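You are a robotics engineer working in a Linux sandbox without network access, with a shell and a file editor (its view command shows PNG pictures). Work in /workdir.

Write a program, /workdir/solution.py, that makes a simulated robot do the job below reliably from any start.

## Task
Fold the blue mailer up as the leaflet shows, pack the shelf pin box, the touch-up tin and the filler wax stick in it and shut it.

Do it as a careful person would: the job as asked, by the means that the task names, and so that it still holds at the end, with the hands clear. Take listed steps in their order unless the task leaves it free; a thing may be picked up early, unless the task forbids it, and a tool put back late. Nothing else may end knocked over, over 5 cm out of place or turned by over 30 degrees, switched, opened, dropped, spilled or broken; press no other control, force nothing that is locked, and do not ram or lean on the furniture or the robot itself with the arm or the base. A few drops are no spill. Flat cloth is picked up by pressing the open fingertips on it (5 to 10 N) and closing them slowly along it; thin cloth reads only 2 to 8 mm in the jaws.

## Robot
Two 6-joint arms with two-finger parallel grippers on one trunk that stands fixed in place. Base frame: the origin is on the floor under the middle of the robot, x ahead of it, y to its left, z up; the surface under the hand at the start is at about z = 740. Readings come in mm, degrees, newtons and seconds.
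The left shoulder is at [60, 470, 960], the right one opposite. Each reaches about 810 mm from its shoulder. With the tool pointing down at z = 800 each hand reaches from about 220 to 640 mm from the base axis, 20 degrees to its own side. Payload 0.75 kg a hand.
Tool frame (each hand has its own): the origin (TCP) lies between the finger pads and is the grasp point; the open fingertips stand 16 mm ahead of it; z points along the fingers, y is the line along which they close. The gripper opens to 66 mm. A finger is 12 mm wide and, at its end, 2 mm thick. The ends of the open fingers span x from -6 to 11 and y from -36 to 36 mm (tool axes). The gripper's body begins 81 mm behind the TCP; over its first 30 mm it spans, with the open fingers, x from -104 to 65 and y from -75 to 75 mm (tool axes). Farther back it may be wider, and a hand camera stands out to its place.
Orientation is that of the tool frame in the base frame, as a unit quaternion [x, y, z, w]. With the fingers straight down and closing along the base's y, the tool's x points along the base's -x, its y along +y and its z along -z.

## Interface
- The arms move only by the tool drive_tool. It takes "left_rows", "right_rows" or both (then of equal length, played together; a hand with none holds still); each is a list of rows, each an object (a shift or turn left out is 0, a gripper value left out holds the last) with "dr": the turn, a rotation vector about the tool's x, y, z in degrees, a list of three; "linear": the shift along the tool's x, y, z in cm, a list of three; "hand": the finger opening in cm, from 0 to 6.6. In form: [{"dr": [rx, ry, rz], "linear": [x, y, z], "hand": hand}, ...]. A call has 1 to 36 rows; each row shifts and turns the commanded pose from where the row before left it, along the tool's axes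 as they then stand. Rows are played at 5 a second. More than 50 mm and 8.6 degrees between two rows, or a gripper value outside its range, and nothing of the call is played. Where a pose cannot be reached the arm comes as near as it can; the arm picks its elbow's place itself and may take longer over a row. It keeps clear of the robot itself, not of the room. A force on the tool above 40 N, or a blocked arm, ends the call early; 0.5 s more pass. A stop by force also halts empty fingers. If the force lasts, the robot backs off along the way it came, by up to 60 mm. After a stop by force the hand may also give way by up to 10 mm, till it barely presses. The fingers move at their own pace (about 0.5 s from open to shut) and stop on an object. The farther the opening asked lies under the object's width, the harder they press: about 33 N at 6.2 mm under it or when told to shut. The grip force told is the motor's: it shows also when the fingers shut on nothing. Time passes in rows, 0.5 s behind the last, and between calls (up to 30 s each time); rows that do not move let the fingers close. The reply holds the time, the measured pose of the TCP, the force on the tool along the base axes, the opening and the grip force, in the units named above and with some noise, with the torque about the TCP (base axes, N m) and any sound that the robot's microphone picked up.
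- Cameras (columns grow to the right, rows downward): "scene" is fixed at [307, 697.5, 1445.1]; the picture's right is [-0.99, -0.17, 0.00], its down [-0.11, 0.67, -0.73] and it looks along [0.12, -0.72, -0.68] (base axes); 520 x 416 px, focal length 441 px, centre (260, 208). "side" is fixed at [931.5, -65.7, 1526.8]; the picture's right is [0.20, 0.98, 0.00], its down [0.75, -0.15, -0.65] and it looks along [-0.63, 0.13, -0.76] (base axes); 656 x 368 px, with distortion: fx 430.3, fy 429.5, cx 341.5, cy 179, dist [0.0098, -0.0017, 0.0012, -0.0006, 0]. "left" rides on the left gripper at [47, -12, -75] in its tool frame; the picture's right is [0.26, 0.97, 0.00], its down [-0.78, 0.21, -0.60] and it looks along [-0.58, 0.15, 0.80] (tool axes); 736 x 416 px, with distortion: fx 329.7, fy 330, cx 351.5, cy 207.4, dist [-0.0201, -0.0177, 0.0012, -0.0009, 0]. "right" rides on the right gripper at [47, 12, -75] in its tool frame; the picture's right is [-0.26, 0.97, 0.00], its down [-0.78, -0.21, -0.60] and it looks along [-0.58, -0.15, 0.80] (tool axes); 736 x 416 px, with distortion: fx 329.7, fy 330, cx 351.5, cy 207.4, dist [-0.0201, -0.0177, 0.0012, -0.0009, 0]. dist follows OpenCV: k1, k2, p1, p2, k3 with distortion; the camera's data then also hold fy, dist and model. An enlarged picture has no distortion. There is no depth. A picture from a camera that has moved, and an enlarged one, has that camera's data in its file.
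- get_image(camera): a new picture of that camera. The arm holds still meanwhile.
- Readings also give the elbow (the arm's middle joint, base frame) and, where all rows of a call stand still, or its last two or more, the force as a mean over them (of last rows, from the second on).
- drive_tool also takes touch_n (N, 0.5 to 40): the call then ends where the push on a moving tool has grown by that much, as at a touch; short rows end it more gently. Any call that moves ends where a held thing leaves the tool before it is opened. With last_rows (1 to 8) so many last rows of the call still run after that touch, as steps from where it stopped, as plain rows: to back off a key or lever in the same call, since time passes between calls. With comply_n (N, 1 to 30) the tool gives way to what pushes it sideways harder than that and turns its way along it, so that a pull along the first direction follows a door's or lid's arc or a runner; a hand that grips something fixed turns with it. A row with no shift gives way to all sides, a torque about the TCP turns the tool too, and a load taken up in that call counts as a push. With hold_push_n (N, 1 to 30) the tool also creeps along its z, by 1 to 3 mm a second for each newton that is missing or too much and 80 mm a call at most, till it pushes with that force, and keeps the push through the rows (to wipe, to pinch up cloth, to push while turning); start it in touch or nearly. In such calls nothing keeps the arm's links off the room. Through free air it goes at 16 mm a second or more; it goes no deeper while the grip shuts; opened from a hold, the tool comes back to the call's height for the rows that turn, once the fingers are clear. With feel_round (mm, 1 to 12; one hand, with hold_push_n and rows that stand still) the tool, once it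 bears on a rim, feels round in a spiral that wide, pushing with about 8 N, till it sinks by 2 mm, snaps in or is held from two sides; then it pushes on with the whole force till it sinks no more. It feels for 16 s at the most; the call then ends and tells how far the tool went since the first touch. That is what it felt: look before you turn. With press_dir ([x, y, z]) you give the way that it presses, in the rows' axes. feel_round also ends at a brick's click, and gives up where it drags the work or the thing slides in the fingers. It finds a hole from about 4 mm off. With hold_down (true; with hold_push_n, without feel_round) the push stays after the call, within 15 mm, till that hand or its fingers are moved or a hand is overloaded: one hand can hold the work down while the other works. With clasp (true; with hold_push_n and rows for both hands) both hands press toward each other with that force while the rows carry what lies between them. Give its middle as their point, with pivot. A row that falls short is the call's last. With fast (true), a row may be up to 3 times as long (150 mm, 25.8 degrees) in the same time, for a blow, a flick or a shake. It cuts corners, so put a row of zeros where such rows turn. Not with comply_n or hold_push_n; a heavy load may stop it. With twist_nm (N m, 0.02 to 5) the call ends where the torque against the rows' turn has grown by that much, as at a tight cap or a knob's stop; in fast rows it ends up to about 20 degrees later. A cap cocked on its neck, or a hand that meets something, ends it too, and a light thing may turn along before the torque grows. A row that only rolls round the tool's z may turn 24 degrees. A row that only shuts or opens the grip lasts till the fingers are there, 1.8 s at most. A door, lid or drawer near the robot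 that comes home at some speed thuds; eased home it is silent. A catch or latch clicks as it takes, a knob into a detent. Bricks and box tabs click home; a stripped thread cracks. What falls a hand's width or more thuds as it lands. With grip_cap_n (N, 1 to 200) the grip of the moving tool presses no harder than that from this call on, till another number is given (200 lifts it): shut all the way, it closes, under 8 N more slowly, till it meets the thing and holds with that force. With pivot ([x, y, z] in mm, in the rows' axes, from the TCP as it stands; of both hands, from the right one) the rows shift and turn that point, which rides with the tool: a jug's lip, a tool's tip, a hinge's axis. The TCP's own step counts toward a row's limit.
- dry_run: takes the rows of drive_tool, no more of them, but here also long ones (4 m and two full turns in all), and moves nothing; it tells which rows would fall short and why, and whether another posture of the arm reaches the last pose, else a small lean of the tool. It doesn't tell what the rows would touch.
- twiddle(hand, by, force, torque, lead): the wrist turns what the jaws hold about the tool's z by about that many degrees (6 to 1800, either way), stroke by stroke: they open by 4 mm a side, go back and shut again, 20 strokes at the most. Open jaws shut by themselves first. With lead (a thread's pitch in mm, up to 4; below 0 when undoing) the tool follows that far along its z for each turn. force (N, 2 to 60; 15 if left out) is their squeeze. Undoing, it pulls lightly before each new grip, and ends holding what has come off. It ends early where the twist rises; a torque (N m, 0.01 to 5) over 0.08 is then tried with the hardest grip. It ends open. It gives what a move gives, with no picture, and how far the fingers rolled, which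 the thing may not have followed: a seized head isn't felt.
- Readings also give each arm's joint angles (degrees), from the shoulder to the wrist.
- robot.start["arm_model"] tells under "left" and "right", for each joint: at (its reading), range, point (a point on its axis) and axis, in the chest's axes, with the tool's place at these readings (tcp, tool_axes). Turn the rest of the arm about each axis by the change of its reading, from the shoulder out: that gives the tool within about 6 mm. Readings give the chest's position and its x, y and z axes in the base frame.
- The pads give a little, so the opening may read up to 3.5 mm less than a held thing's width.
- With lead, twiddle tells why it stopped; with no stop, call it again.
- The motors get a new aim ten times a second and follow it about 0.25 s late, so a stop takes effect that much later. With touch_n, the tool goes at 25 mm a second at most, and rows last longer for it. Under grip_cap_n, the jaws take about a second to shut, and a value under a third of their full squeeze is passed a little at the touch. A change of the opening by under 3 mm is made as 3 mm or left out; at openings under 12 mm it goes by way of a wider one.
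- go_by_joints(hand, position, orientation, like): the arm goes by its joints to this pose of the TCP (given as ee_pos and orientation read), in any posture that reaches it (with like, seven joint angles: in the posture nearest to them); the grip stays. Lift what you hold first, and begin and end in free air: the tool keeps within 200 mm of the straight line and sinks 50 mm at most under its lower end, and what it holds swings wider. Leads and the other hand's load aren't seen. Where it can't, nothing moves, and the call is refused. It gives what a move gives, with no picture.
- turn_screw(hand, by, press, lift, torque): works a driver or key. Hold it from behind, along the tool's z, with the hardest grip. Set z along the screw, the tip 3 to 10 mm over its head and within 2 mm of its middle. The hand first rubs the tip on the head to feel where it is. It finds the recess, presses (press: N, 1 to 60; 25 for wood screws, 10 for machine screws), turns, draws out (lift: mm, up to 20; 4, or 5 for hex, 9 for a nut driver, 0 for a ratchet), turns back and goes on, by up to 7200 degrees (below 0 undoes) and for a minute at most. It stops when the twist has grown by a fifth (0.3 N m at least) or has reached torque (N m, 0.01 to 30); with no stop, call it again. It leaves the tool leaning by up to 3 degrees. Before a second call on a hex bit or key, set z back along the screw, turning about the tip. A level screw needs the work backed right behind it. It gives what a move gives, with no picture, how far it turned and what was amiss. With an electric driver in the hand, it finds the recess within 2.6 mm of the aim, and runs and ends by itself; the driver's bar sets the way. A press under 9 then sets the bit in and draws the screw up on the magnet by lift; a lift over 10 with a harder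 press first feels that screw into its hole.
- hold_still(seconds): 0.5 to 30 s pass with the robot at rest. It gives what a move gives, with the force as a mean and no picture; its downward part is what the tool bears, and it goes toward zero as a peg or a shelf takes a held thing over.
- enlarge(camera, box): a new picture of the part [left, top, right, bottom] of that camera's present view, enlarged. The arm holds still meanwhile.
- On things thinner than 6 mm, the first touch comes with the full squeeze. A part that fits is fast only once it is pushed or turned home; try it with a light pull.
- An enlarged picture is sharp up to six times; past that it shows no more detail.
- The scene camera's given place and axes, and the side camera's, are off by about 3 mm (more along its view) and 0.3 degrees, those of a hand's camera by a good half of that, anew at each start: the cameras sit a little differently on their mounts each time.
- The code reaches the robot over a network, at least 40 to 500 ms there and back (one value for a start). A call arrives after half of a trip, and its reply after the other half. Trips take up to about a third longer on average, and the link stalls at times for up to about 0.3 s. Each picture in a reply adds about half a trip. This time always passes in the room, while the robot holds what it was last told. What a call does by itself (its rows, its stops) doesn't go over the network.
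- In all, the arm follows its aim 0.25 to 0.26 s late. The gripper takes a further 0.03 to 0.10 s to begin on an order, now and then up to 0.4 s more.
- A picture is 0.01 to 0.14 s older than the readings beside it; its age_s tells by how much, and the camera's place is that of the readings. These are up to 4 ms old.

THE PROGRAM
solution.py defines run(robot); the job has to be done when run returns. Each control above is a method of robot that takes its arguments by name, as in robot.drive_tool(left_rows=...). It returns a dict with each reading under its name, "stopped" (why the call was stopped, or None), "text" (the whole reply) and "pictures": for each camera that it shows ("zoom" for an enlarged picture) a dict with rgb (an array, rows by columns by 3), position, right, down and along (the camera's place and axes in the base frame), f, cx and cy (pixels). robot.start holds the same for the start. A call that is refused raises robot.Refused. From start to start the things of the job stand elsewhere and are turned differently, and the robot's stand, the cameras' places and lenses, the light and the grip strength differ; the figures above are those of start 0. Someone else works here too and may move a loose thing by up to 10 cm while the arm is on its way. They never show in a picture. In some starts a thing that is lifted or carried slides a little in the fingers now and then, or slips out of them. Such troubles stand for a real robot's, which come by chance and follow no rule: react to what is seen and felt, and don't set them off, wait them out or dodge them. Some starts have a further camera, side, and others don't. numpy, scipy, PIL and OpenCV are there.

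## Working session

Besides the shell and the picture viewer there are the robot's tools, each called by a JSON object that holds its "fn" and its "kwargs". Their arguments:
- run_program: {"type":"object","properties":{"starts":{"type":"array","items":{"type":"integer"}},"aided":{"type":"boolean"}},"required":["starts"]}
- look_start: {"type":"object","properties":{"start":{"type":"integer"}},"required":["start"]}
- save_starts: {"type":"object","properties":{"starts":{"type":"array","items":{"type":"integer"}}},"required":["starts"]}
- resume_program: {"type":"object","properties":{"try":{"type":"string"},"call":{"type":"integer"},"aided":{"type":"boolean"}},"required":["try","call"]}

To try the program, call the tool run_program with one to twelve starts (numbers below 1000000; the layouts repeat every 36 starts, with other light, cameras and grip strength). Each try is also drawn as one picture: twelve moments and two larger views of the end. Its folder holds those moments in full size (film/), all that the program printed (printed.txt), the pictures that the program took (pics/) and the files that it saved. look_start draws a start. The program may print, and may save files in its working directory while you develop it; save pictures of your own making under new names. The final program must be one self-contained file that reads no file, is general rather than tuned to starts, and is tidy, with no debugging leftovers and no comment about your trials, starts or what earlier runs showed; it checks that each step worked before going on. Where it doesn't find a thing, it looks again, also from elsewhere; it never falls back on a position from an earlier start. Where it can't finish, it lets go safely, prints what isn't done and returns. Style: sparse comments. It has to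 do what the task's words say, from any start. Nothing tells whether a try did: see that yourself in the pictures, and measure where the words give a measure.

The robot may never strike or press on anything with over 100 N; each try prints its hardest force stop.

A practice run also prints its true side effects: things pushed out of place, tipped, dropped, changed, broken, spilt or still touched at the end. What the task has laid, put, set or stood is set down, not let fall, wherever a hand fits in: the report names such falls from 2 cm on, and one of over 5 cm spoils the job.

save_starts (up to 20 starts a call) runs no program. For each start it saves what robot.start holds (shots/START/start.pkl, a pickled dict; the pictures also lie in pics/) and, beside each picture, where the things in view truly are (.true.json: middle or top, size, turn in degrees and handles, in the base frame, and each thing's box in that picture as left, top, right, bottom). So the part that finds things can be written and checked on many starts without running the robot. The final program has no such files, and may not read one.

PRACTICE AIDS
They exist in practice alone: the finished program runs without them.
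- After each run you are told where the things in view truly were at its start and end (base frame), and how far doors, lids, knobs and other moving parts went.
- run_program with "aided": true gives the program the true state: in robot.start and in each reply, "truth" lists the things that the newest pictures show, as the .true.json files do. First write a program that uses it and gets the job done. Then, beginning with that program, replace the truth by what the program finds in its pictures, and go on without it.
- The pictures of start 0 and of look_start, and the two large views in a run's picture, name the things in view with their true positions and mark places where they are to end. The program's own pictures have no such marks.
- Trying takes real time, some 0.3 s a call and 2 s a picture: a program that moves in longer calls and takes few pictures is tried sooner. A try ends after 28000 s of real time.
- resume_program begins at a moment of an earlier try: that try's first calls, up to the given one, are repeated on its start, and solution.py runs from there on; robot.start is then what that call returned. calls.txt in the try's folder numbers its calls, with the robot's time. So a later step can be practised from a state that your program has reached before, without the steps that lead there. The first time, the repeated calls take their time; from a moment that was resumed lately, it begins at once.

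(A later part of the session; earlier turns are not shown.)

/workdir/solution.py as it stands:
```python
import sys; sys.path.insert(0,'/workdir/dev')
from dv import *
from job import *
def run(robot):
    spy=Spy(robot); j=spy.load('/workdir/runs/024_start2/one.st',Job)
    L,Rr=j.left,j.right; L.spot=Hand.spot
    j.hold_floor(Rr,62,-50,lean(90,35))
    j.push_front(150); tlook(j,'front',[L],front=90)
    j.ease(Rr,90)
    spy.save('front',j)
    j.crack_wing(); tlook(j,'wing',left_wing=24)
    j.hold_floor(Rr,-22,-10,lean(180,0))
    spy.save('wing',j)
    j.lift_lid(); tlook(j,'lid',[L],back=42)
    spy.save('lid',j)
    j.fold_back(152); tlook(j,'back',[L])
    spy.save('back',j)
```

```bash
cd /workdir; ls dev runs; wc -l dev/*.py solution.py
```

```text
dev:
__pycache__
cal1.py
cal2.py
cal3.py
cal4.py
core.py
dv.py
exp_w2.py
fake.py
fitcam.py
fr.py
job.py
lib.py
off.py
r.sh
rig.py
sheet.py
u.py

runs:
003_start0
004_start22
005_start24
006_start0
007_start6
008_start2
008_start24
008_start6
009_start2
010_start2
011_start2
012_start2
013_start2
014_start2
015_start2
016_start2
017_start2
018_start2
019_start2
020_start2
021_start2
022_start2
023_start2
024_start2
025_start2
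026_start2
027_start2
028_start2
   29 dev/cal1.py
   32 dev/cal2.py
   19 dev/cal3.py
   16 dev/cal4.py
  294 dev/core.py
   61 dev/dv.py
   33 dev/exp_w2.py
   33 dev/fake.py
   25 dev/fitcam.py
   12 dev/fr.py
  273 dev/job.py
   92 dev/lib.py
   41 dev/off.py
  333 dev/rig.py
    9 dev/sheet.py
   20 dev/u.py
   17 solution.py
 1339 total
```

```bash
cd /workdir; cat dev/core.py
```

```text
import cv2
import numpy as np
from scipy.ndimage import gaussian_filter, map_coordinates
from scipy.spatial import ConvexHull
from scipy.spatial.transform import Rotation

inv, norm = np.linalg.inv, np.linalg.norm
HANDS = ('left', 'right')
SIGN = {'left': 1, 'right': -1}


def vec(*a):
    return np.array(a, float)


def unit(v):
    return np.asarray(v, float) / norm(v)


def spin(w):
    return cv2.Rodrigues(np.asarray(w, float))[0]


def rot(axis, deg):
    return spin(unit(axis) * np.radians(deg))


def rotvec(R):
    return Rotation.from_matrix(R).as_rotvec()


def frame(R, p):
    M = np.eye(4)
    M[:3, :3], M[:3, 3] = R, p
    return M


def about(axis, point, deg):
    R = rot(axis, deg)
    return frame(R, point - R @ point)


def apply(M, X):
    return np.asarray(X, float) @ M[:3, :3].T + M[:3, 3]


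# ---------------------------------------------------------------- the blank
# Blank axes: u towards the lid, v to the left, w up; origin under the middle of the floor panel.

def blank_panels():
    def both(half):
        return half + [(u, -v) for u, v in half[::-1]]

    notch = [(-115.3 + 10.6 * np.sin(a), 10.8 * np.cos(a)) for a in np.radians([0, 30, 60, 85])]
    corner = [(255.7 + 19 * np.sin(a), 58.7 + 19 * np.cos(a)) for a in np.radians([0, 22, 45, 68, 90])]
    ear = [(57.3, 90), (57.3, 137), (60.3, 140.2), (97.3, 140.2), (111.7, 115.3), (113.3, 90)]
    wing = [(117.7, 82), (121, 92.7), (125.7, 101), (133.3, 111), (143.3, 121), (162, 134.3),
            (194.7, 134.3), (213, 82)]
    table = [('floor', None, (0, 0), (1, 0), both([(-54, 93.3), (54, 93.3)]), []),
             ('front', 'floor', (-54, 0), (0, 1), both([(-54, 91), (-115.3, 91)] + notch), range(1, 10)),
             ('back', 'floor', (54, 0), (0, -1), both([(54, 91), (114.8, 91)]), []),
             ('lid', 'back', (114.8, 0), (0, -1), both([(114.8, 83.2), (219.1, 83.2)]), []),
             ('tuck', 'lid', (219.1, 0), (0, -1), both([(219.1, 77.7)] + corner), range(11))]
    for hand, s in SIGN.items():
        side = [('front ear', 'front', 90, [(-u, v) for u, v in ear], range(5)),
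                ('back ear', 'back', 90, ear, range(5)),
                ('wing', 'lid', 82, wing, range(7)),
                ('outer', 'floor', 93.3, [(-55.6, 93.3), (-55.6, 154.3), (55.6, 154.3), (55.6, 93.3)], [0, 2]),
                ('top', hand + ' outer', 154.3, [(-51.7, 154.3), (-51.7, 161.1), (51.7, 161.1), (51.7, 154.3)], []),
                ('inner', hand + ' top', 161.1,
                 [(-51.7, 161.1), (-48.7, 220.7), (48.7, 220.7), (51.7, 161.1)], range(3))]
        for name, parent, v0, outline, cut in side:
            table.append((hand + ' ' + name, parent, (0, s * v0), (s, 0), [(u, s * v) for u, v in outline], cut))
    return table


class Blank:
    """Rigid panels on hinges, with points along their cut edges."""

    def __init__(self):
        table = blank_panels()
        self.names = [t[0] for t in table]
        self.index = {n: i for i, n in enumerate(self.names)}
        self.parent = [self.index.get(t[1], -1) for t in table]
        self.pivot = np.array([(*t[2], 1.5) for t in table])
        self.axis = np.array([(*t[3], 0.) for t in table])
        self.outline = [np.array(t[4], float) for t in table]
        self.sides = [ConvexHull(o).equations for o in self.outline]
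        self.moved_by = np.eye(len(table), dtype=bool)
        for i, p in enumerate(self.parent[1:], 1):
            self.moved_by[i] |= self.moved_by[p]
        cuts = []
        for i, (o, t) in enumerate(zip(self.outline, table)):
            turn = np.sign(np.sum(o[:, 0] * np.roll(o[:, 1], -1) - o[:, 1] * np.roll(o[:, 0], -1)))
            cuts += [(i, o[k], o[k + 1], turn) for k in t[5]]
        for su in (1, -1):
            for sv in (1, -1):
                o = np.array([(17, 84.7), (39.7, 84.7), (39.7, 89.3), (17, 89.3)]) * (su, sv)
                cuts += [(0, o[k], o[(k + 1) % 4], -su * sv) for k in range(4)]
        rows = []
        for i, a, b, turn in cuts:
            along, length = unit(b - a), norm(b - a)
            n = max(1, round(length / 4))
            for s in (np.arange(n) + 0.5) / n:
                rows.append((i, *(a + s * (b - a)), along[1] * turn, -along[0] * turn))
        rows = np.array(rows)
        self.panel, self.point, self.out = rows[:, 0].astype(int), rows[:, 1:3], rows[:, 3:]

    def frames(self, pose, angles):
        F = [frame(rot([0, 0, 1], pose[3]), pose[:3])]
        for i in range(1, len(self.names)):
            F.append(F[self.parent[i]] @ about(self.axis[i], self.pivot[i], angles[i]))
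        return np.array(F)

    def hits(self, F, eye, X):
        """Where the rays from eye through X meet each panel (1 is at X, inf is a miss)."""
        t = np.full((len(F), len(X)), np.inf)
        for i, M in enumerate(F):
            e, d = apply(inv(M), eye), (X - eye) @ M[:3, :3]
            with np.errstate(divide='ignore', invalid='ignore'):
                s = (1.5 - e[2]) / d[:, 2]
                q = e[:2] + s[:, None] * d[:, :2]
                inside = (q @ self.sides[i][:, :2].T + self.sides[i][:, 2]).max(1) < 0
            t[i] = np.where(inside & (s > 0), s, np.inf)
        return t


BLANK = Blank()


# ---------------------------------------------------------------- the arms

def cuboid(x0, x1, y0, y1, z0, z1):
    return np.array([(x, y, z) for x in (x0, x1) for y in (y0, y1) for z in (z0, z1)], float)


def gripper_parts(gap):
    """Corner points of the gripper's convex parts, in tool axes."""
    sections = [(16, -4, 8, -1, 2), (-36, -24, 24, 4, 23), (-54, -31, 28, 6, 26), (-73, -19, 17, 8, 26)]
    parts = [np.array([(x, s * (gap / 2 + y), z) for z, x0, x1, y0, y1 in sections
                       for x in (x0, x1) for y in (y0, y1)], float) for s in (1, -1)]
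    return parts + [cuboid(-42, 16, -76, 76, -100, -73), cuboid(-42, 22, -25, 25, -200, -100),
                    cuboid(-108, -42, -23, 23, -125, -85), cuboid(16, 65, -25, 25, -100, -70)]


class Arm:
    def __init__(self, model, chest):
        used = [i for i, a in enumerate(model['axis']) if norm(a) > 0.5]
        self.used = used
        self.zero = np.array(model['at'], float)[used]
        self.range = np.array(model['range'], float)[used]
        self.point = np.array(model['point'], float)[used] + chest
        self.axis = np.array([unit(model['axis'][i]) for i in used])
        U, _, V = np.linalg.svd(np.array(model['tool_axes'], float).T)
        self.tool = frame(U @ V, np.array(model['tcp']) + chest)

    def chain(self, q):
        """The tool's pose and the joints' axes and places."""
        M, axes, points = np.eye(4), [], []
        for a, p, turn in zip(self.axis, self.point, q - self.zero):
            axes.append(M[:3, :3] @ a)
            points.append(apply(M, p))
            M = M @ about(a, p, turn)
        return M @ self.tool, np.array(axes), np.array(points)

    def solve(self, P, q=None):
        """Joint angles for the pose P (the nearest to q, if given) and the miss in mm."""
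        fresh = q is None
        q = np.array(self.zero if fresh else q, float)
        for _ in range(60):
            M, axes, points = self.chain(q)
            e = np.r_[P[:3, 3] - M[:3, 3], 200 * rotvec(P[:3, :3] @ M[:3, :3].T)]
            if norm(e) < 0.02:
                break
            J = np.hstack([np.cross(axes, M[:3, 3] - points), 200 * axes]).T
            step = np.degrees(np.linalg.solve(J.T @ J + 30 * np.eye(6), J.T @ e))
            q += step / max(1, abs(step).max() / 20)
            q[2] = max(q[2], self.range[2, 0] + 14)
        if fresh:
            if q[4] < 0:
                q[3:] = q[3] + 180, -q[4], q[5] + 180
            return self.solve(P, (q + 180) % 360 - 180)
        return q, norm(e)

    def weight_torque(self, q):
        M, axes, p = self.chain(q)
        masses = [(1, 0.8, 0.3 * p[1] + 0.7 * p[2]), (2, 0.3, (p[2] + p[3]) / 2), (3, 0.4, (p[3] + p[4]) / 2),
                  (5, 0.96, apply(M, [-15, 0, -95]))]
        torque = np.zeros(6)
        for last, mass, centre in masses:
            k = slice(last + 1)
            torque[k] += np.sum(axes[k] * np.cross(centre - p[k], [0, 0, -0.00981 * mass]), 1)
        return torque


# ---------------------------------------------------------------- pictures

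class View:
    def __init__(self, picture):
        U, _, V = np.linalg.svd(np.array([picture[k] for k in ('right', 'down', 'along')], float).T)
        self.pose = frame(U @ V, picture['position'])
        self.f = vec(picture['f'], picture.get('fy', picture['f']))
        self.centre = vec(picture['cx'], picture['cy']) - 0.5
        self.dist = np.array(picture.get('dist', np.zeros(5)), float)
        self.rgb = gaussian_filter(np.asarray(picture['rgb'], np.float32), (0.7, 0.7, 0))
        self.size = vec(*self.rgb.shape[1::-1])
        red, green, blue = np.moveaxis(self.rgb, 2, 0)
        self.blue = blue - red
        self.hue = self.blue / (red + green + blue + 30)
        self.slope = np.gradient(self.blue)[::-1]
        self.hidden = np.zeros(self.blue.shape, np.uint8)

    def project(self, X):
        c = (X - self.pose[:3, 3]) @ self.pose[:3, :3]
        p = np.clip(c[..., :2] / np.maximum(c[..., 2:], 1), -40, 40)
        k1, k2, p1, p2, _ = self.dist
        x, y = p[..., 0], p[..., 1]
        r2 = np.minimum(x * x + y * y, 2.2)
        k = 1 + k1 * r2 + k2 * r2 * r2
        p = np.stack([x * k + 2 * p1 * x * y + p2 * (r2 + 2 * x * x),
                      y * k + 2 * p2 * x * y + p1 * (r2 + 2 * y * y)], -1)
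        return p * self.f + self.centre

    def depth(self, X):
        return (X - self.pose[:3, 3]) @ self.pose[:3, 2]

    def sample(self, image, p, order=1):
        return map_coordinates(image, [p[..., 1], p[..., 0]], order=order, mode='nearest')

    def hide(self, parts, margin):
        mask = np.zeros_like(self.hidden)
        for X in parts:
            d = self.depth(X) - 8
            front, behind = X[d > 0], X[d <= 0]
            if len(front):
                s = (d[d > 0, None] / (d[d > 0, None] - d[d <= 0]))[..., None]
                X = np.vstack([front, (front[:, None] * (1 - s) + behind * s).reshape(-1, 3)])
                cv2.fillConvexPoly(mask, cv2.convexHull(self.project(X).astype(np.int32)), 1)
        self.hidden |= cv2.dilate(mask, np.ones((2 * margin + 1,) * 2, np.uint8))

    def shows(self, p):
        return np.all((p > 2) & (p < self.size - 3), -1) & (self.sample(self.hidden, p, 0) == 0)


def edge_points(view, F):
    """The blank's cut edges that should show as blue against something else."""
    eye, M = view.pose[:3, 3], F[BLANK.panel]
    face = np.einsum('ni,ni->n', M[:, :3, 2], eye - M[:, :3, 3]) - 1.5
    local = np.c_[BLANK.point, np.where(face > 0, 3., 0.)]
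    X = np.einsum('nij,nj->ni', M[:, :3, :3], local) + M[:, :3, 3]
    out = np.einsum('nij,nj->ni', M[:, :3, :2], BLANK.out)
    p, dist = view.project(X), norm(eye - X, axis=1)
    along = view.project(X + np.cross(M[:, :3, 2], out)) - p
    n = np.c_[along[:, 1], -along[:, 0]] / (norm(along, axis=1)[:, None] + 1e-9)
    n *= np.sign(np.sum(n * (view.project(X + out) - p), 1))[:, None]
    keep = np.flatnonzero(view.shows(p) & (view.depth(X) > 30) & (abs(face) > 0.15 * dist))
    X, out, p, n, dist, panel = X[keep], out[keep], p[keep], n[keep], dist[keep], BLANK.panel[keep]
    own = (panel, np.arange(len(X)))
    t = BLANK.hits(F, eye, X - out)
    t[own] = np.inf
    seen = t.min(0, initial=np.inf) > 1 - 2 / dist
    t = BLANK.hits(F, eye, X + 3 * out)
    t[own] = np.inf
    seen &= t.min(0, initial=np.inf) > 1 - 2 / dist
    clear = np.isinf(t.min(0, initial=np.inf))
    rim = 3 * np.sum(out * (eye - X), 1) / dist * view.f[0] / dist
    use = seen & (clear | (rim > 1.5))
    return X[use], p[use], n[use], panel[use]


def find_edges(view, p, n, reach):
    """How far along n the blue ends, and whether it does."""
    s = np.arange(-reach - 3, reach + 3.1, 0.5)
    q = p[:, None] + s[:, None] * n[:, None]
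    gx, gy = (view.sample(g, q) for g in view.slope)
    fall = -(gx * n[:, :1] + gy * n[:, 1:])
    hue, shown = view.sample(view.hue, q), view.shows(q)
    inner, outer = np.roll(hue, 5, 1), np.minimum(np.roll(hue, -2, 1), np.roll(hue, -4, 1))
    good = (inner > 0.1) & (outer < 0.75 * inner) & (fall > 0.9 * np.hypot(gx, gy)) & (fall > 2.5)
    good &= (fall >= np.roll(fall, 1, 1)) & (fall > np.roll(fall, -1, 1)) & (abs(s) <= reach)
    good &= np.roll(shown, 5, 1) & np.roll(shown, -5, 1)
    score = np.where(good, np.minimum(fall, 10) / (1 + (1.5 * s / reach) ** 2), 0)
    k, i = np.clip(score.argmax(1), 1, len(s) - 2), np.arange(len(p))
    a, b, c = fall[i, k - 1], fall[i, k], fall[i, k + 1]
    return s[k] + 0.25 * (c - a) / np.maximum(2 * b - a - c, 1e-6), score[i, k] > 0


def edge_gradient(view, X, p, n):
    """Pixels along n for each mm that X moves along the base axes."""
    return np.stack([np.sum((view.project(X + 0.1 * e) - p) * n, 1) / 0.1 for e in np.eye(3)], 1)


def shifted(M, twist):
    return frame(spin(twist[3:]) @ M[:3, :3], M[:3, 3] + twist[:3])
```

```bash
cd /workdir; cat dev/rig.py
```

```text
import re
from core import *

TABLE = 740.
OPEN = 66.
BENCH = cuboid(-250, 172, -620, 620, 770, 833)


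class Stuck(Exception):
    pass


def lean(azimuth, tilt, roll=0):
    """The tool tilted from straight down towards an azimuth; at roll 0 the jaws close level."""
    return rot([0, 0, 1], azimuth) @ rot([0, 1, 0], -tilt) @ np.diag([-1., 1, -1]) @ rot([0, 0, 1], roll)


def tip_at(R, point, tip=(2, 0, 16)):
    return frame(R, np.asarray(point, float) - R @ np.asarray(tip, float))


def blend(A, B, t):
    return frame(A[:3, :3] @ spin(t * rotvec(A[:3, :3].T @ B[:3, :3])), (1 - t) * A[:3, 3] + t * B[:3, 3])


def strides(A, B, mm, degrees):
    D = inv(A) @ B
    return max(1, int(np.ceil(max(norm(D[:3, 3]) / mm, np.degrees(norm(rotvec(D[:3, :3]))) / degrees))))


class Hand:
    """One arm: its calibration, and the command that makes its soft joints go where they should."""

    STIFFNESS = vec(2.7, 4, 3.9, 1, 2.5, 0.5)
    spot = vec(0, 0, 16)
    PRIOR = np.r_[np.full(6, 2.5), 7, 5, 4, np.full(3, 0.003), np.full(3, 2), np.full(3, 0.003)]

    def __init__(self, name, start):
        self.name, self.sign = name, SIGN[name]
        self.arm = Arm(start['arm_model'][name], np.array(start['chest position'], float))
        self.errors = np.zeros(18)
        self.play = np.array([vec(0.17, 1.15, 0.53, 0.3, 0.3, 0.3), vec(0, 0.17, 0.09, 0.3, 0.3, 0)])
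        self.samples = []
        self.read(start)
        self.forget()

    def read(self, reply):
        self.reading = frame(Rotation.from_quat(reply[self.name + '_orientation']).as_matrix(),
                             reply[self.name + '_ee_pos'])
        self.q = self.arm.solve(self.reading, np.array(reply[self.name + '_joint angles'])[self.arm.used])[0]
        self.gap = reply[self.name + '_finger_gap']
        self.force = np.array(reply[self.name + '_wrist_force'], float)

    def forget(self):
        self.aim, self.drift, self.push = self.q.copy(), np.zeros(6), np.zeros(3)
        self.command, self.grip = self.reading.copy(), self.gap + 0.01

    def base(self, errors):
        foot = frame(np.eye(3), self.arm.point[0])
        return shifted(foot, errors[6:12]) @ inv(foot)

    def pose(self, q=None, errors=None):
        errors = self.errors if errors is None else errors
        return self.base(errors) @ self.arm.chain((self.q if q is None else q) + errors[:6])[0]

    def camera(self, q, given, errors=None):
        errors = self.errors if errors is None else errors
        return self.pose(q, errors) @ shifted(inv(self.arm.chain(q)[0]) @ given, errors[12:])

    def joints(self, P, near=None):
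        q, miss = self.arm.solve(inv(self.base(self.errors)) @ P, None if near is None else near + self.errors[:6])
        q = q - self.errors[:6]
        if miss > 0.5 or q[4] < 6 or np.any(q < self.arm.range[:, 0] + 2) or np.any(q > self.arm.range[:, 1] - 2):
            return None
        return q

    def reaches(self, *poses):
        q = None
        for P in poses:
            q = self.joints(P, q)
            if q is None:
                return False
        return True

    def parts(self, q=None, gap=None):
        q = self.q if q is None else q
        M, axes, p = self.arm.chain(q + self.errors[:6])
        parts = [apply(M, X) for X in gripper_parts(self.gap if gap is None else gap)]
        for a, b, across in ((p[5], p[4], axes[4]), (p[4], p[2], axes[2]), (p[2], p[1], axes[1]),
                             (p[1], p[1] - [0, 0, 120], axes[1])):
            along = unit(b - a)
            link = frame(np.c_[across, np.cross(along, across), along], a)
            parts.append(apply(link, cuboid(-38, 38, -38, 38, 0, norm(b - a) + 25)))
        return [apply(self.base(self.errors), X) for X in parts]

    def lead(self, q, push):
        """Takes q as the new aim and gives the command, which leads it by friction, sag and push."""
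        self.drift = np.clip(self.drift + (q - self.aim) / 0.12, -1, 1)
        self.aim, self.push = q, push
        M, axes, points = self.arm.chain(q)
        torque = np.cross(axes, apply(M, self.spot) - points) @ push / 1000
        drag, load = self.resistance(q)
        return self.arm.chain(q + self.play[0] * drag + self.play[1] * load + torque / self.STIFFNESS)[0]

    def resistance(self, q):
        load = -self.arm.weight_torque(q)
        return self.drift * np.r_[1, 0.25 + 0.1 * abs(load[1]), 1, 1, 1, 1], load

    def learn_play(self):
        lag = self.arm.solve(self.command, self.q)[0] - self.q
        self.samples.append((abs(self.drift) == 1, *self.resistance(self.q), lag))
        moved, drag, load, lag = map(np.array, zip(*self.samples))
        for j in range(6):
            A, b = np.c_[drag[:, j], load[:, j]][moved[:, j]], lag[moved[:, j], j]
            self.play[:, j] += np.linalg.solve(A.T @ A + np.diag([2, 10]), A.T @ (b - A @ self.play[:, j]))


class Rig:
    """Both arms and the cameras."""

    def __init__(self, robot):
        self.robot = robot
        self.hands = {name: Hand(name, robot.start) for name in HANDS}
        self.left, self.right = self.hands.values()
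        self.fixed = {name: View(p) for name, p in robot.start['pictures'].items() if name not in HANDS}
        self.heard = ''

    def other(self, hand):
        return self.right if hand is self.left else self.left

    def call(self, name, **arguments):
        reply = getattr(self.robot, name)(**arguments)
        if 'left_ee_pos' in reply:
            for hand in self.hands.values():
                hand.read(reply)
        self.heard += ''.join(line for line in reply['text'].lower().splitlines() if 'click' in line)
        return reply

    def play(self, tracks, carrying=False, **options):
        """tracks: for each hand a list of (joint angles, push, grip), all of one length."""
        rows, step = {hand: [] for hand in tracks}, []
        for number, steps in enumerate(zip(*tracks.values())):
            ends = {hand: (hand.command, hand.lead(q, push)) for hand, (q, push, _) in zip(tracks, steps)}
            n = max(strides(*pair, 48, 8.2) for pair in ends.values())
            step += [number] * n
            for (hand, (A, B)), (_, _, grip) in zip(ends.items(), steps):
                for k in range(n):
                    D = inv(blend(A, B, k / n)) @ blend(A, B, (k + 1) / n)
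                    row = {'linear': (D[:3, 3] / 10).tolist(), 'dr': np.degrees(rotvec(D[:3, :3])).tolist()}
                    if grip != hand.grip:
                        row['hand'] = float(np.clip(grip, 0, OPEN)) / 10
                    rows[hand].append(row)
                    hand.grip = grip
                hand.command = B
        for k in range(0, len(step), 36):
            reply = self.call('drive_tool', **{h.name + '_rows': r[k:k + 36] for h, r in rows.items()}, **options)
            if reply['stopped']:
                for hand in tracks:
                    hand.forget()
                row = re.search(r'row (\d+).*left the tool', reply['stopped'])
                if carrying or not row:
                    raise Stuck(reply['stopped'])
                rest = step[min(k + int(row[1]), len(step) - 1)]
                return self.play({hand: steps[rest:] for hand, steps in tracks.items()}, **options)
        return reply

    def track(self, hand, poses, grip=None, push=None, speed=20):
        """Straight lines through the poses; grip and push may be given for each of them."""
        n = len(poses)
        grips = np.broadcast_to(hand.grip if grip is None else grip, n)
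        pushes = np.broadcast_to(np.zeros(3) if push is None else push, (n, 3))
        q, A, g0, f0, steps = hand.aim, hand.pose(hand.aim), hand.grip, hand.push, []
        for B, g1, f1 in zip(poses, grips, pushes):
            m = max(strides(A, B, speed, min(7, speed / 3)), int(norm(f1 - f0) / 6))
            for t in np.arange(1, m + 1) / m:
                q = hand.joints(blend(A, B, t), q)
                if q is None:
                    raise Stuck('the %s hand does not reach' % hand.name)
                steps.append((q, f0 + t * (f1 - f0), g0 + t * (g1 - g0) if np.ndim(grip) else g1))
            A, g0, f0 = B, g1, f1
        return steps

    def move(self, hand, *poses, grip=None, push=None, speed=20, **options):
        return self.play({hand: self.track(hand, poses, grip, push, speed)}, **options)

    def swing(self, hand, P, grip=None):
        """Through free air, joint by joint."""
        q = hand.joints(P)
        if q is None:
            raise Stuck('the %s hand does not reach' % hand.name)
        n = int(max(strides(hand.pose(hand.aim), P, 35, 7), abs(q - hand.aim).max() / 7)) + 1
        t = np.r_[np.arange(1, n) / n, 1 - 0.3 / n, 1]
        grip = hand.grip if grip is None else grip
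        return self.play({hand: [(hand.aim + s * (q - hand.aim), np.zeros(3), grip) for s in t]})

    def set_grip(self, hand, grip, **options):
        return self.play({hand: [(hand.aim, hand.push, grip)]}, **options)

    def reset(self, hand):
        """Makes the commanded pose known again; the hand has to be in free air."""
        self.call('go_by_joints', hand=hand.name, position=hand.command[:3, 3].tolist(),
                  orientation=Rotation.from_matrix(hand.command[:3, :3]).as_quat().tolist())

    def mask(self, view, name, target):
        far = view.depth(target) + 60
        parts = [X for hand in self.hands.values() for k, X in enumerate(hand.parts())
                 if view.depth(X).min() < far and (hand.name != name or k < 2)]
        if name in self.fixed and view.pose[0, 3] < 172:
            parts.append(BENCH)
        view.hide(parts, 3)
        view.name = name
        return view

    def hand_view(self, hand, target):
        view = View(self.call('get_image', camera=hand.name)['pictures'][hand.name])
        view.q, view.given = hand.q.copy(), view.pose
        view.pose = hand.camera(view.q, view.given)
        return self.mask(view, hand.name, target)

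    def fixed_view(self, name, target, radius):
        whole = self.fixed[name]
        p, r = whole.project(target), radius * whole.f[0] / whole.depth(target)
        low, high = np.clip(p - r, 0, whole.size), np.clip(p + r, 0, whole.size)
        if np.any(high - low < 12):
            return None
        view = View(self.call('enlarge', camera=name, box=[int(v) for v in (*low, *high)])['pictures']['zoom'])
        view.pose = whole.pose.copy()
        return self.mask(view, name, target)


# ---------------------------------------------------------------- finding and following the blank

def top_view(view, image, centre, half, step, z):
    g = np.arange(-half, half + step / 2, step)
    X = np.stack(np.broadcast_arrays(centre[0] + g[:, None], centre[1] + g, z), -1)
    p = view.project(X)
    return view.sample(image, p), view.shows(p) & (view.depth(X) > 30)


def search_blank(views):
    """The flat blank's place and turn, roughly, and how well it matches (1 at best)."""
    step, half, reach, centre = 5, 650, 300, (400, 50)
    vote = weight = 0
    for view in views:
        hue, seen = top_view(view, view.hue, centre, half, step, TABLE + 3)
        vote, weight = vote + seen * np.clip((hue - 0.12) / 0.05, -1, 1), weight + seen
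    vote = (vote / np.maximum(weight, 1)).astype(np.float32)
    best = (-np.inf, None)
    for yaw in range(-180, 180, 3):
        shape = np.zeros((2 * reach // step + 1,) * 2, np.uint8)
        for outline in BLANK.outline:
            p = (outline @ rot([0, 0, 1], yaw)[:2, :2].T + reach) / step
            cv2.fillPoly(shape, [np.round(p[:, ::-1] * 16).astype(np.int32)], 1, shift=4)
        template = 2. * shape - cv2.dilate(shape, np.ones((9, 9), np.uint8))
        score = cv2.matchTemplate(vote, template.astype(np.float32), cv2.TM_CCORR) / abs(template).sum()
        i, j = np.unravel_index(score.argmax(), score.shape)
        if score[i, j] > best[0]:
            best = score[i, j], vec(centre[0] + i * step + reach - half, centre[1] + j * step + reach - half, TABLE, yaw)
    return best[1], best[0]


class Fit:
    """Fits the box's pose, its hinge angles and the cameras' poses to the blue edges in some views."""

    def __init__(self, views, pose, angles, pose_sd, angle_sd, camera_sd, reaches):
        n = len(angles)
        sd = np.r_[pose_sd, pose_sd, 0, pose_sd / 3, angle_sd, np.tile(np.repeat(camera_sd, 3), len(views))]
        prior = np.diag(1 / np.maximum(sd, 1e-5) ** 2)
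        cameras, x = [view.pose for view in views], np.zeros(len(sd))
        for reach in reaches:
            F = BLANK.frames(pose + x[:4], angles + x[4:4 + n])
            axes = np.einsum('nij,nj->ni', F[:, :3, :3], BLANK.axis)
            pivots = np.einsum('nij,nj->ni', F[:, :3, :3], BLANK.pivot) + F[:, :3, 3]
            axes[0], pivots[0] = (0, 0, 1), F[0, :3, 3]
            J, d, found, panels, scale = [], [], [], [], []
            for k, view in enumerate(views):
                X, p, normal, panel = edge_points(view, F)
                px = float(np.clip(reach * view.f[0] / norm(F[0, :3, 3] - view.pose[:3, 3]), 2.5, 45))
                offset, ok = find_edges(view, p, normal, px)
                g = edge_gradient(view, X, p, normal)
                turns = np.einsum('nji,ni->nj', np.cross(axes, X[:, None] - pivots), g) * np.radians(1)
                turns *= BLANK.moved_by[panel]
                rows = np.zeros((len(X), len(sd)))
                rows[:, :3], rows[:, 3], rows[:, 5:4 + n] = g, turns[:, 0], turns[:, 1:]
                rows[:, 4 + n + 6 * k:10 + n + 6 * k] = -np.c_[g, np.cross(X - view.pose[:3, 3], g)]
                for store, part in zip((J, d, found, panels, scale), (rows, offset, ok, panel, np.full(len(X), px))):
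                    store.append(part)
            J, d, found, panels, scale = map(np.concatenate, (J, d, found, panels, scale))
            dx = np.zeros(len(sd))
            for share in (1, 0.6, 0.35, 0.35):
                w = found / (1 + ((d - J @ dx) / (share * scale)) ** 2) ** 2 / np.maximum(1, scale / 3) ** 2
                self.information = J.T @ (J * w[:, None])
                dx = np.linalg.solve(self.information + prior, J.T @ (w * d) - prior @ x)
            x += dx
            for view, camera, twist in zip(views, cameras, x[4 + n:].reshape(-1, 6)):
                view.pose = shifted(camera, twist)
        self.pose, self.angles = pose + x[:4], angles + x[4:4 + n]
        self.sd = np.sqrt(np.diag(inv(self.information + prior)))
        self.matched = np.bincount(panels[found & (abs(d - J @ dx) < 0.5 * scale)], minlength=n)
        self.expected = np.bincount(panels, minlength=n)
        self.share = self.matched.sum() / max(self.expected.sum(), 1)


FLAT = np.zeros(len(BLANK.names))


def locate_camera(view, pose, camera_sd):
    fit = Fit([view], pose, FLAT, 0, FLAT, camera_sd, (25, 20, 14, 10, 7, 5, 3, 2, 2, 2))
    return fit.information[-6:, -6:] if fit.matched.sum() > 70 and fit.share > 0.55 else None


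def calibrate(hand, sightings):
    """Joint offsets and the places of the arm's foot and camera, from views of the flat blank."""
    def misses(errors):
        rows = []
        for view, _ in sightings:
            C = hand.camera(view.q, view.given, errors)
            rows.append(np.r_[C[:3, 3] - view.pose[:3, 3], rotvec(C[:3, :3] @ view.pose[:3, :3].T)])
        return np.array(rows)

    floor = np.diag(np.repeat([0.25, 0.001], 3) ** 2)
    weights = np.array([inv(inv(H + np.diag(np.repeat([1e-4, 1], 3))) + floor) for _, H in sightings])
    trust = np.ones(len(sightings))
    for _ in range(5):
        r = misses(hand.errors)
        J = np.stack([(misses(hand.errors + 0.01 * e) - r) / 0.01 for e in np.diag(hand.PRIOR)], -1)
        A = np.einsum('n,nia,nij->naj', trust, J, weights)
        step = np.linalg.solve(np.einsum('naj,njb->ab', A, J) + np.eye(18),
                               -np.einsum('naj,nj->a', A, r) - hand.errors / hand.PRIOR)
        hand.errors = hand.errors + step * hand.PRIOR
        r = r + J @ step
        trust = 1 / (1 + np.einsum('ni,nij,nj->n', r, weights, r) / 40)
    return trust
```

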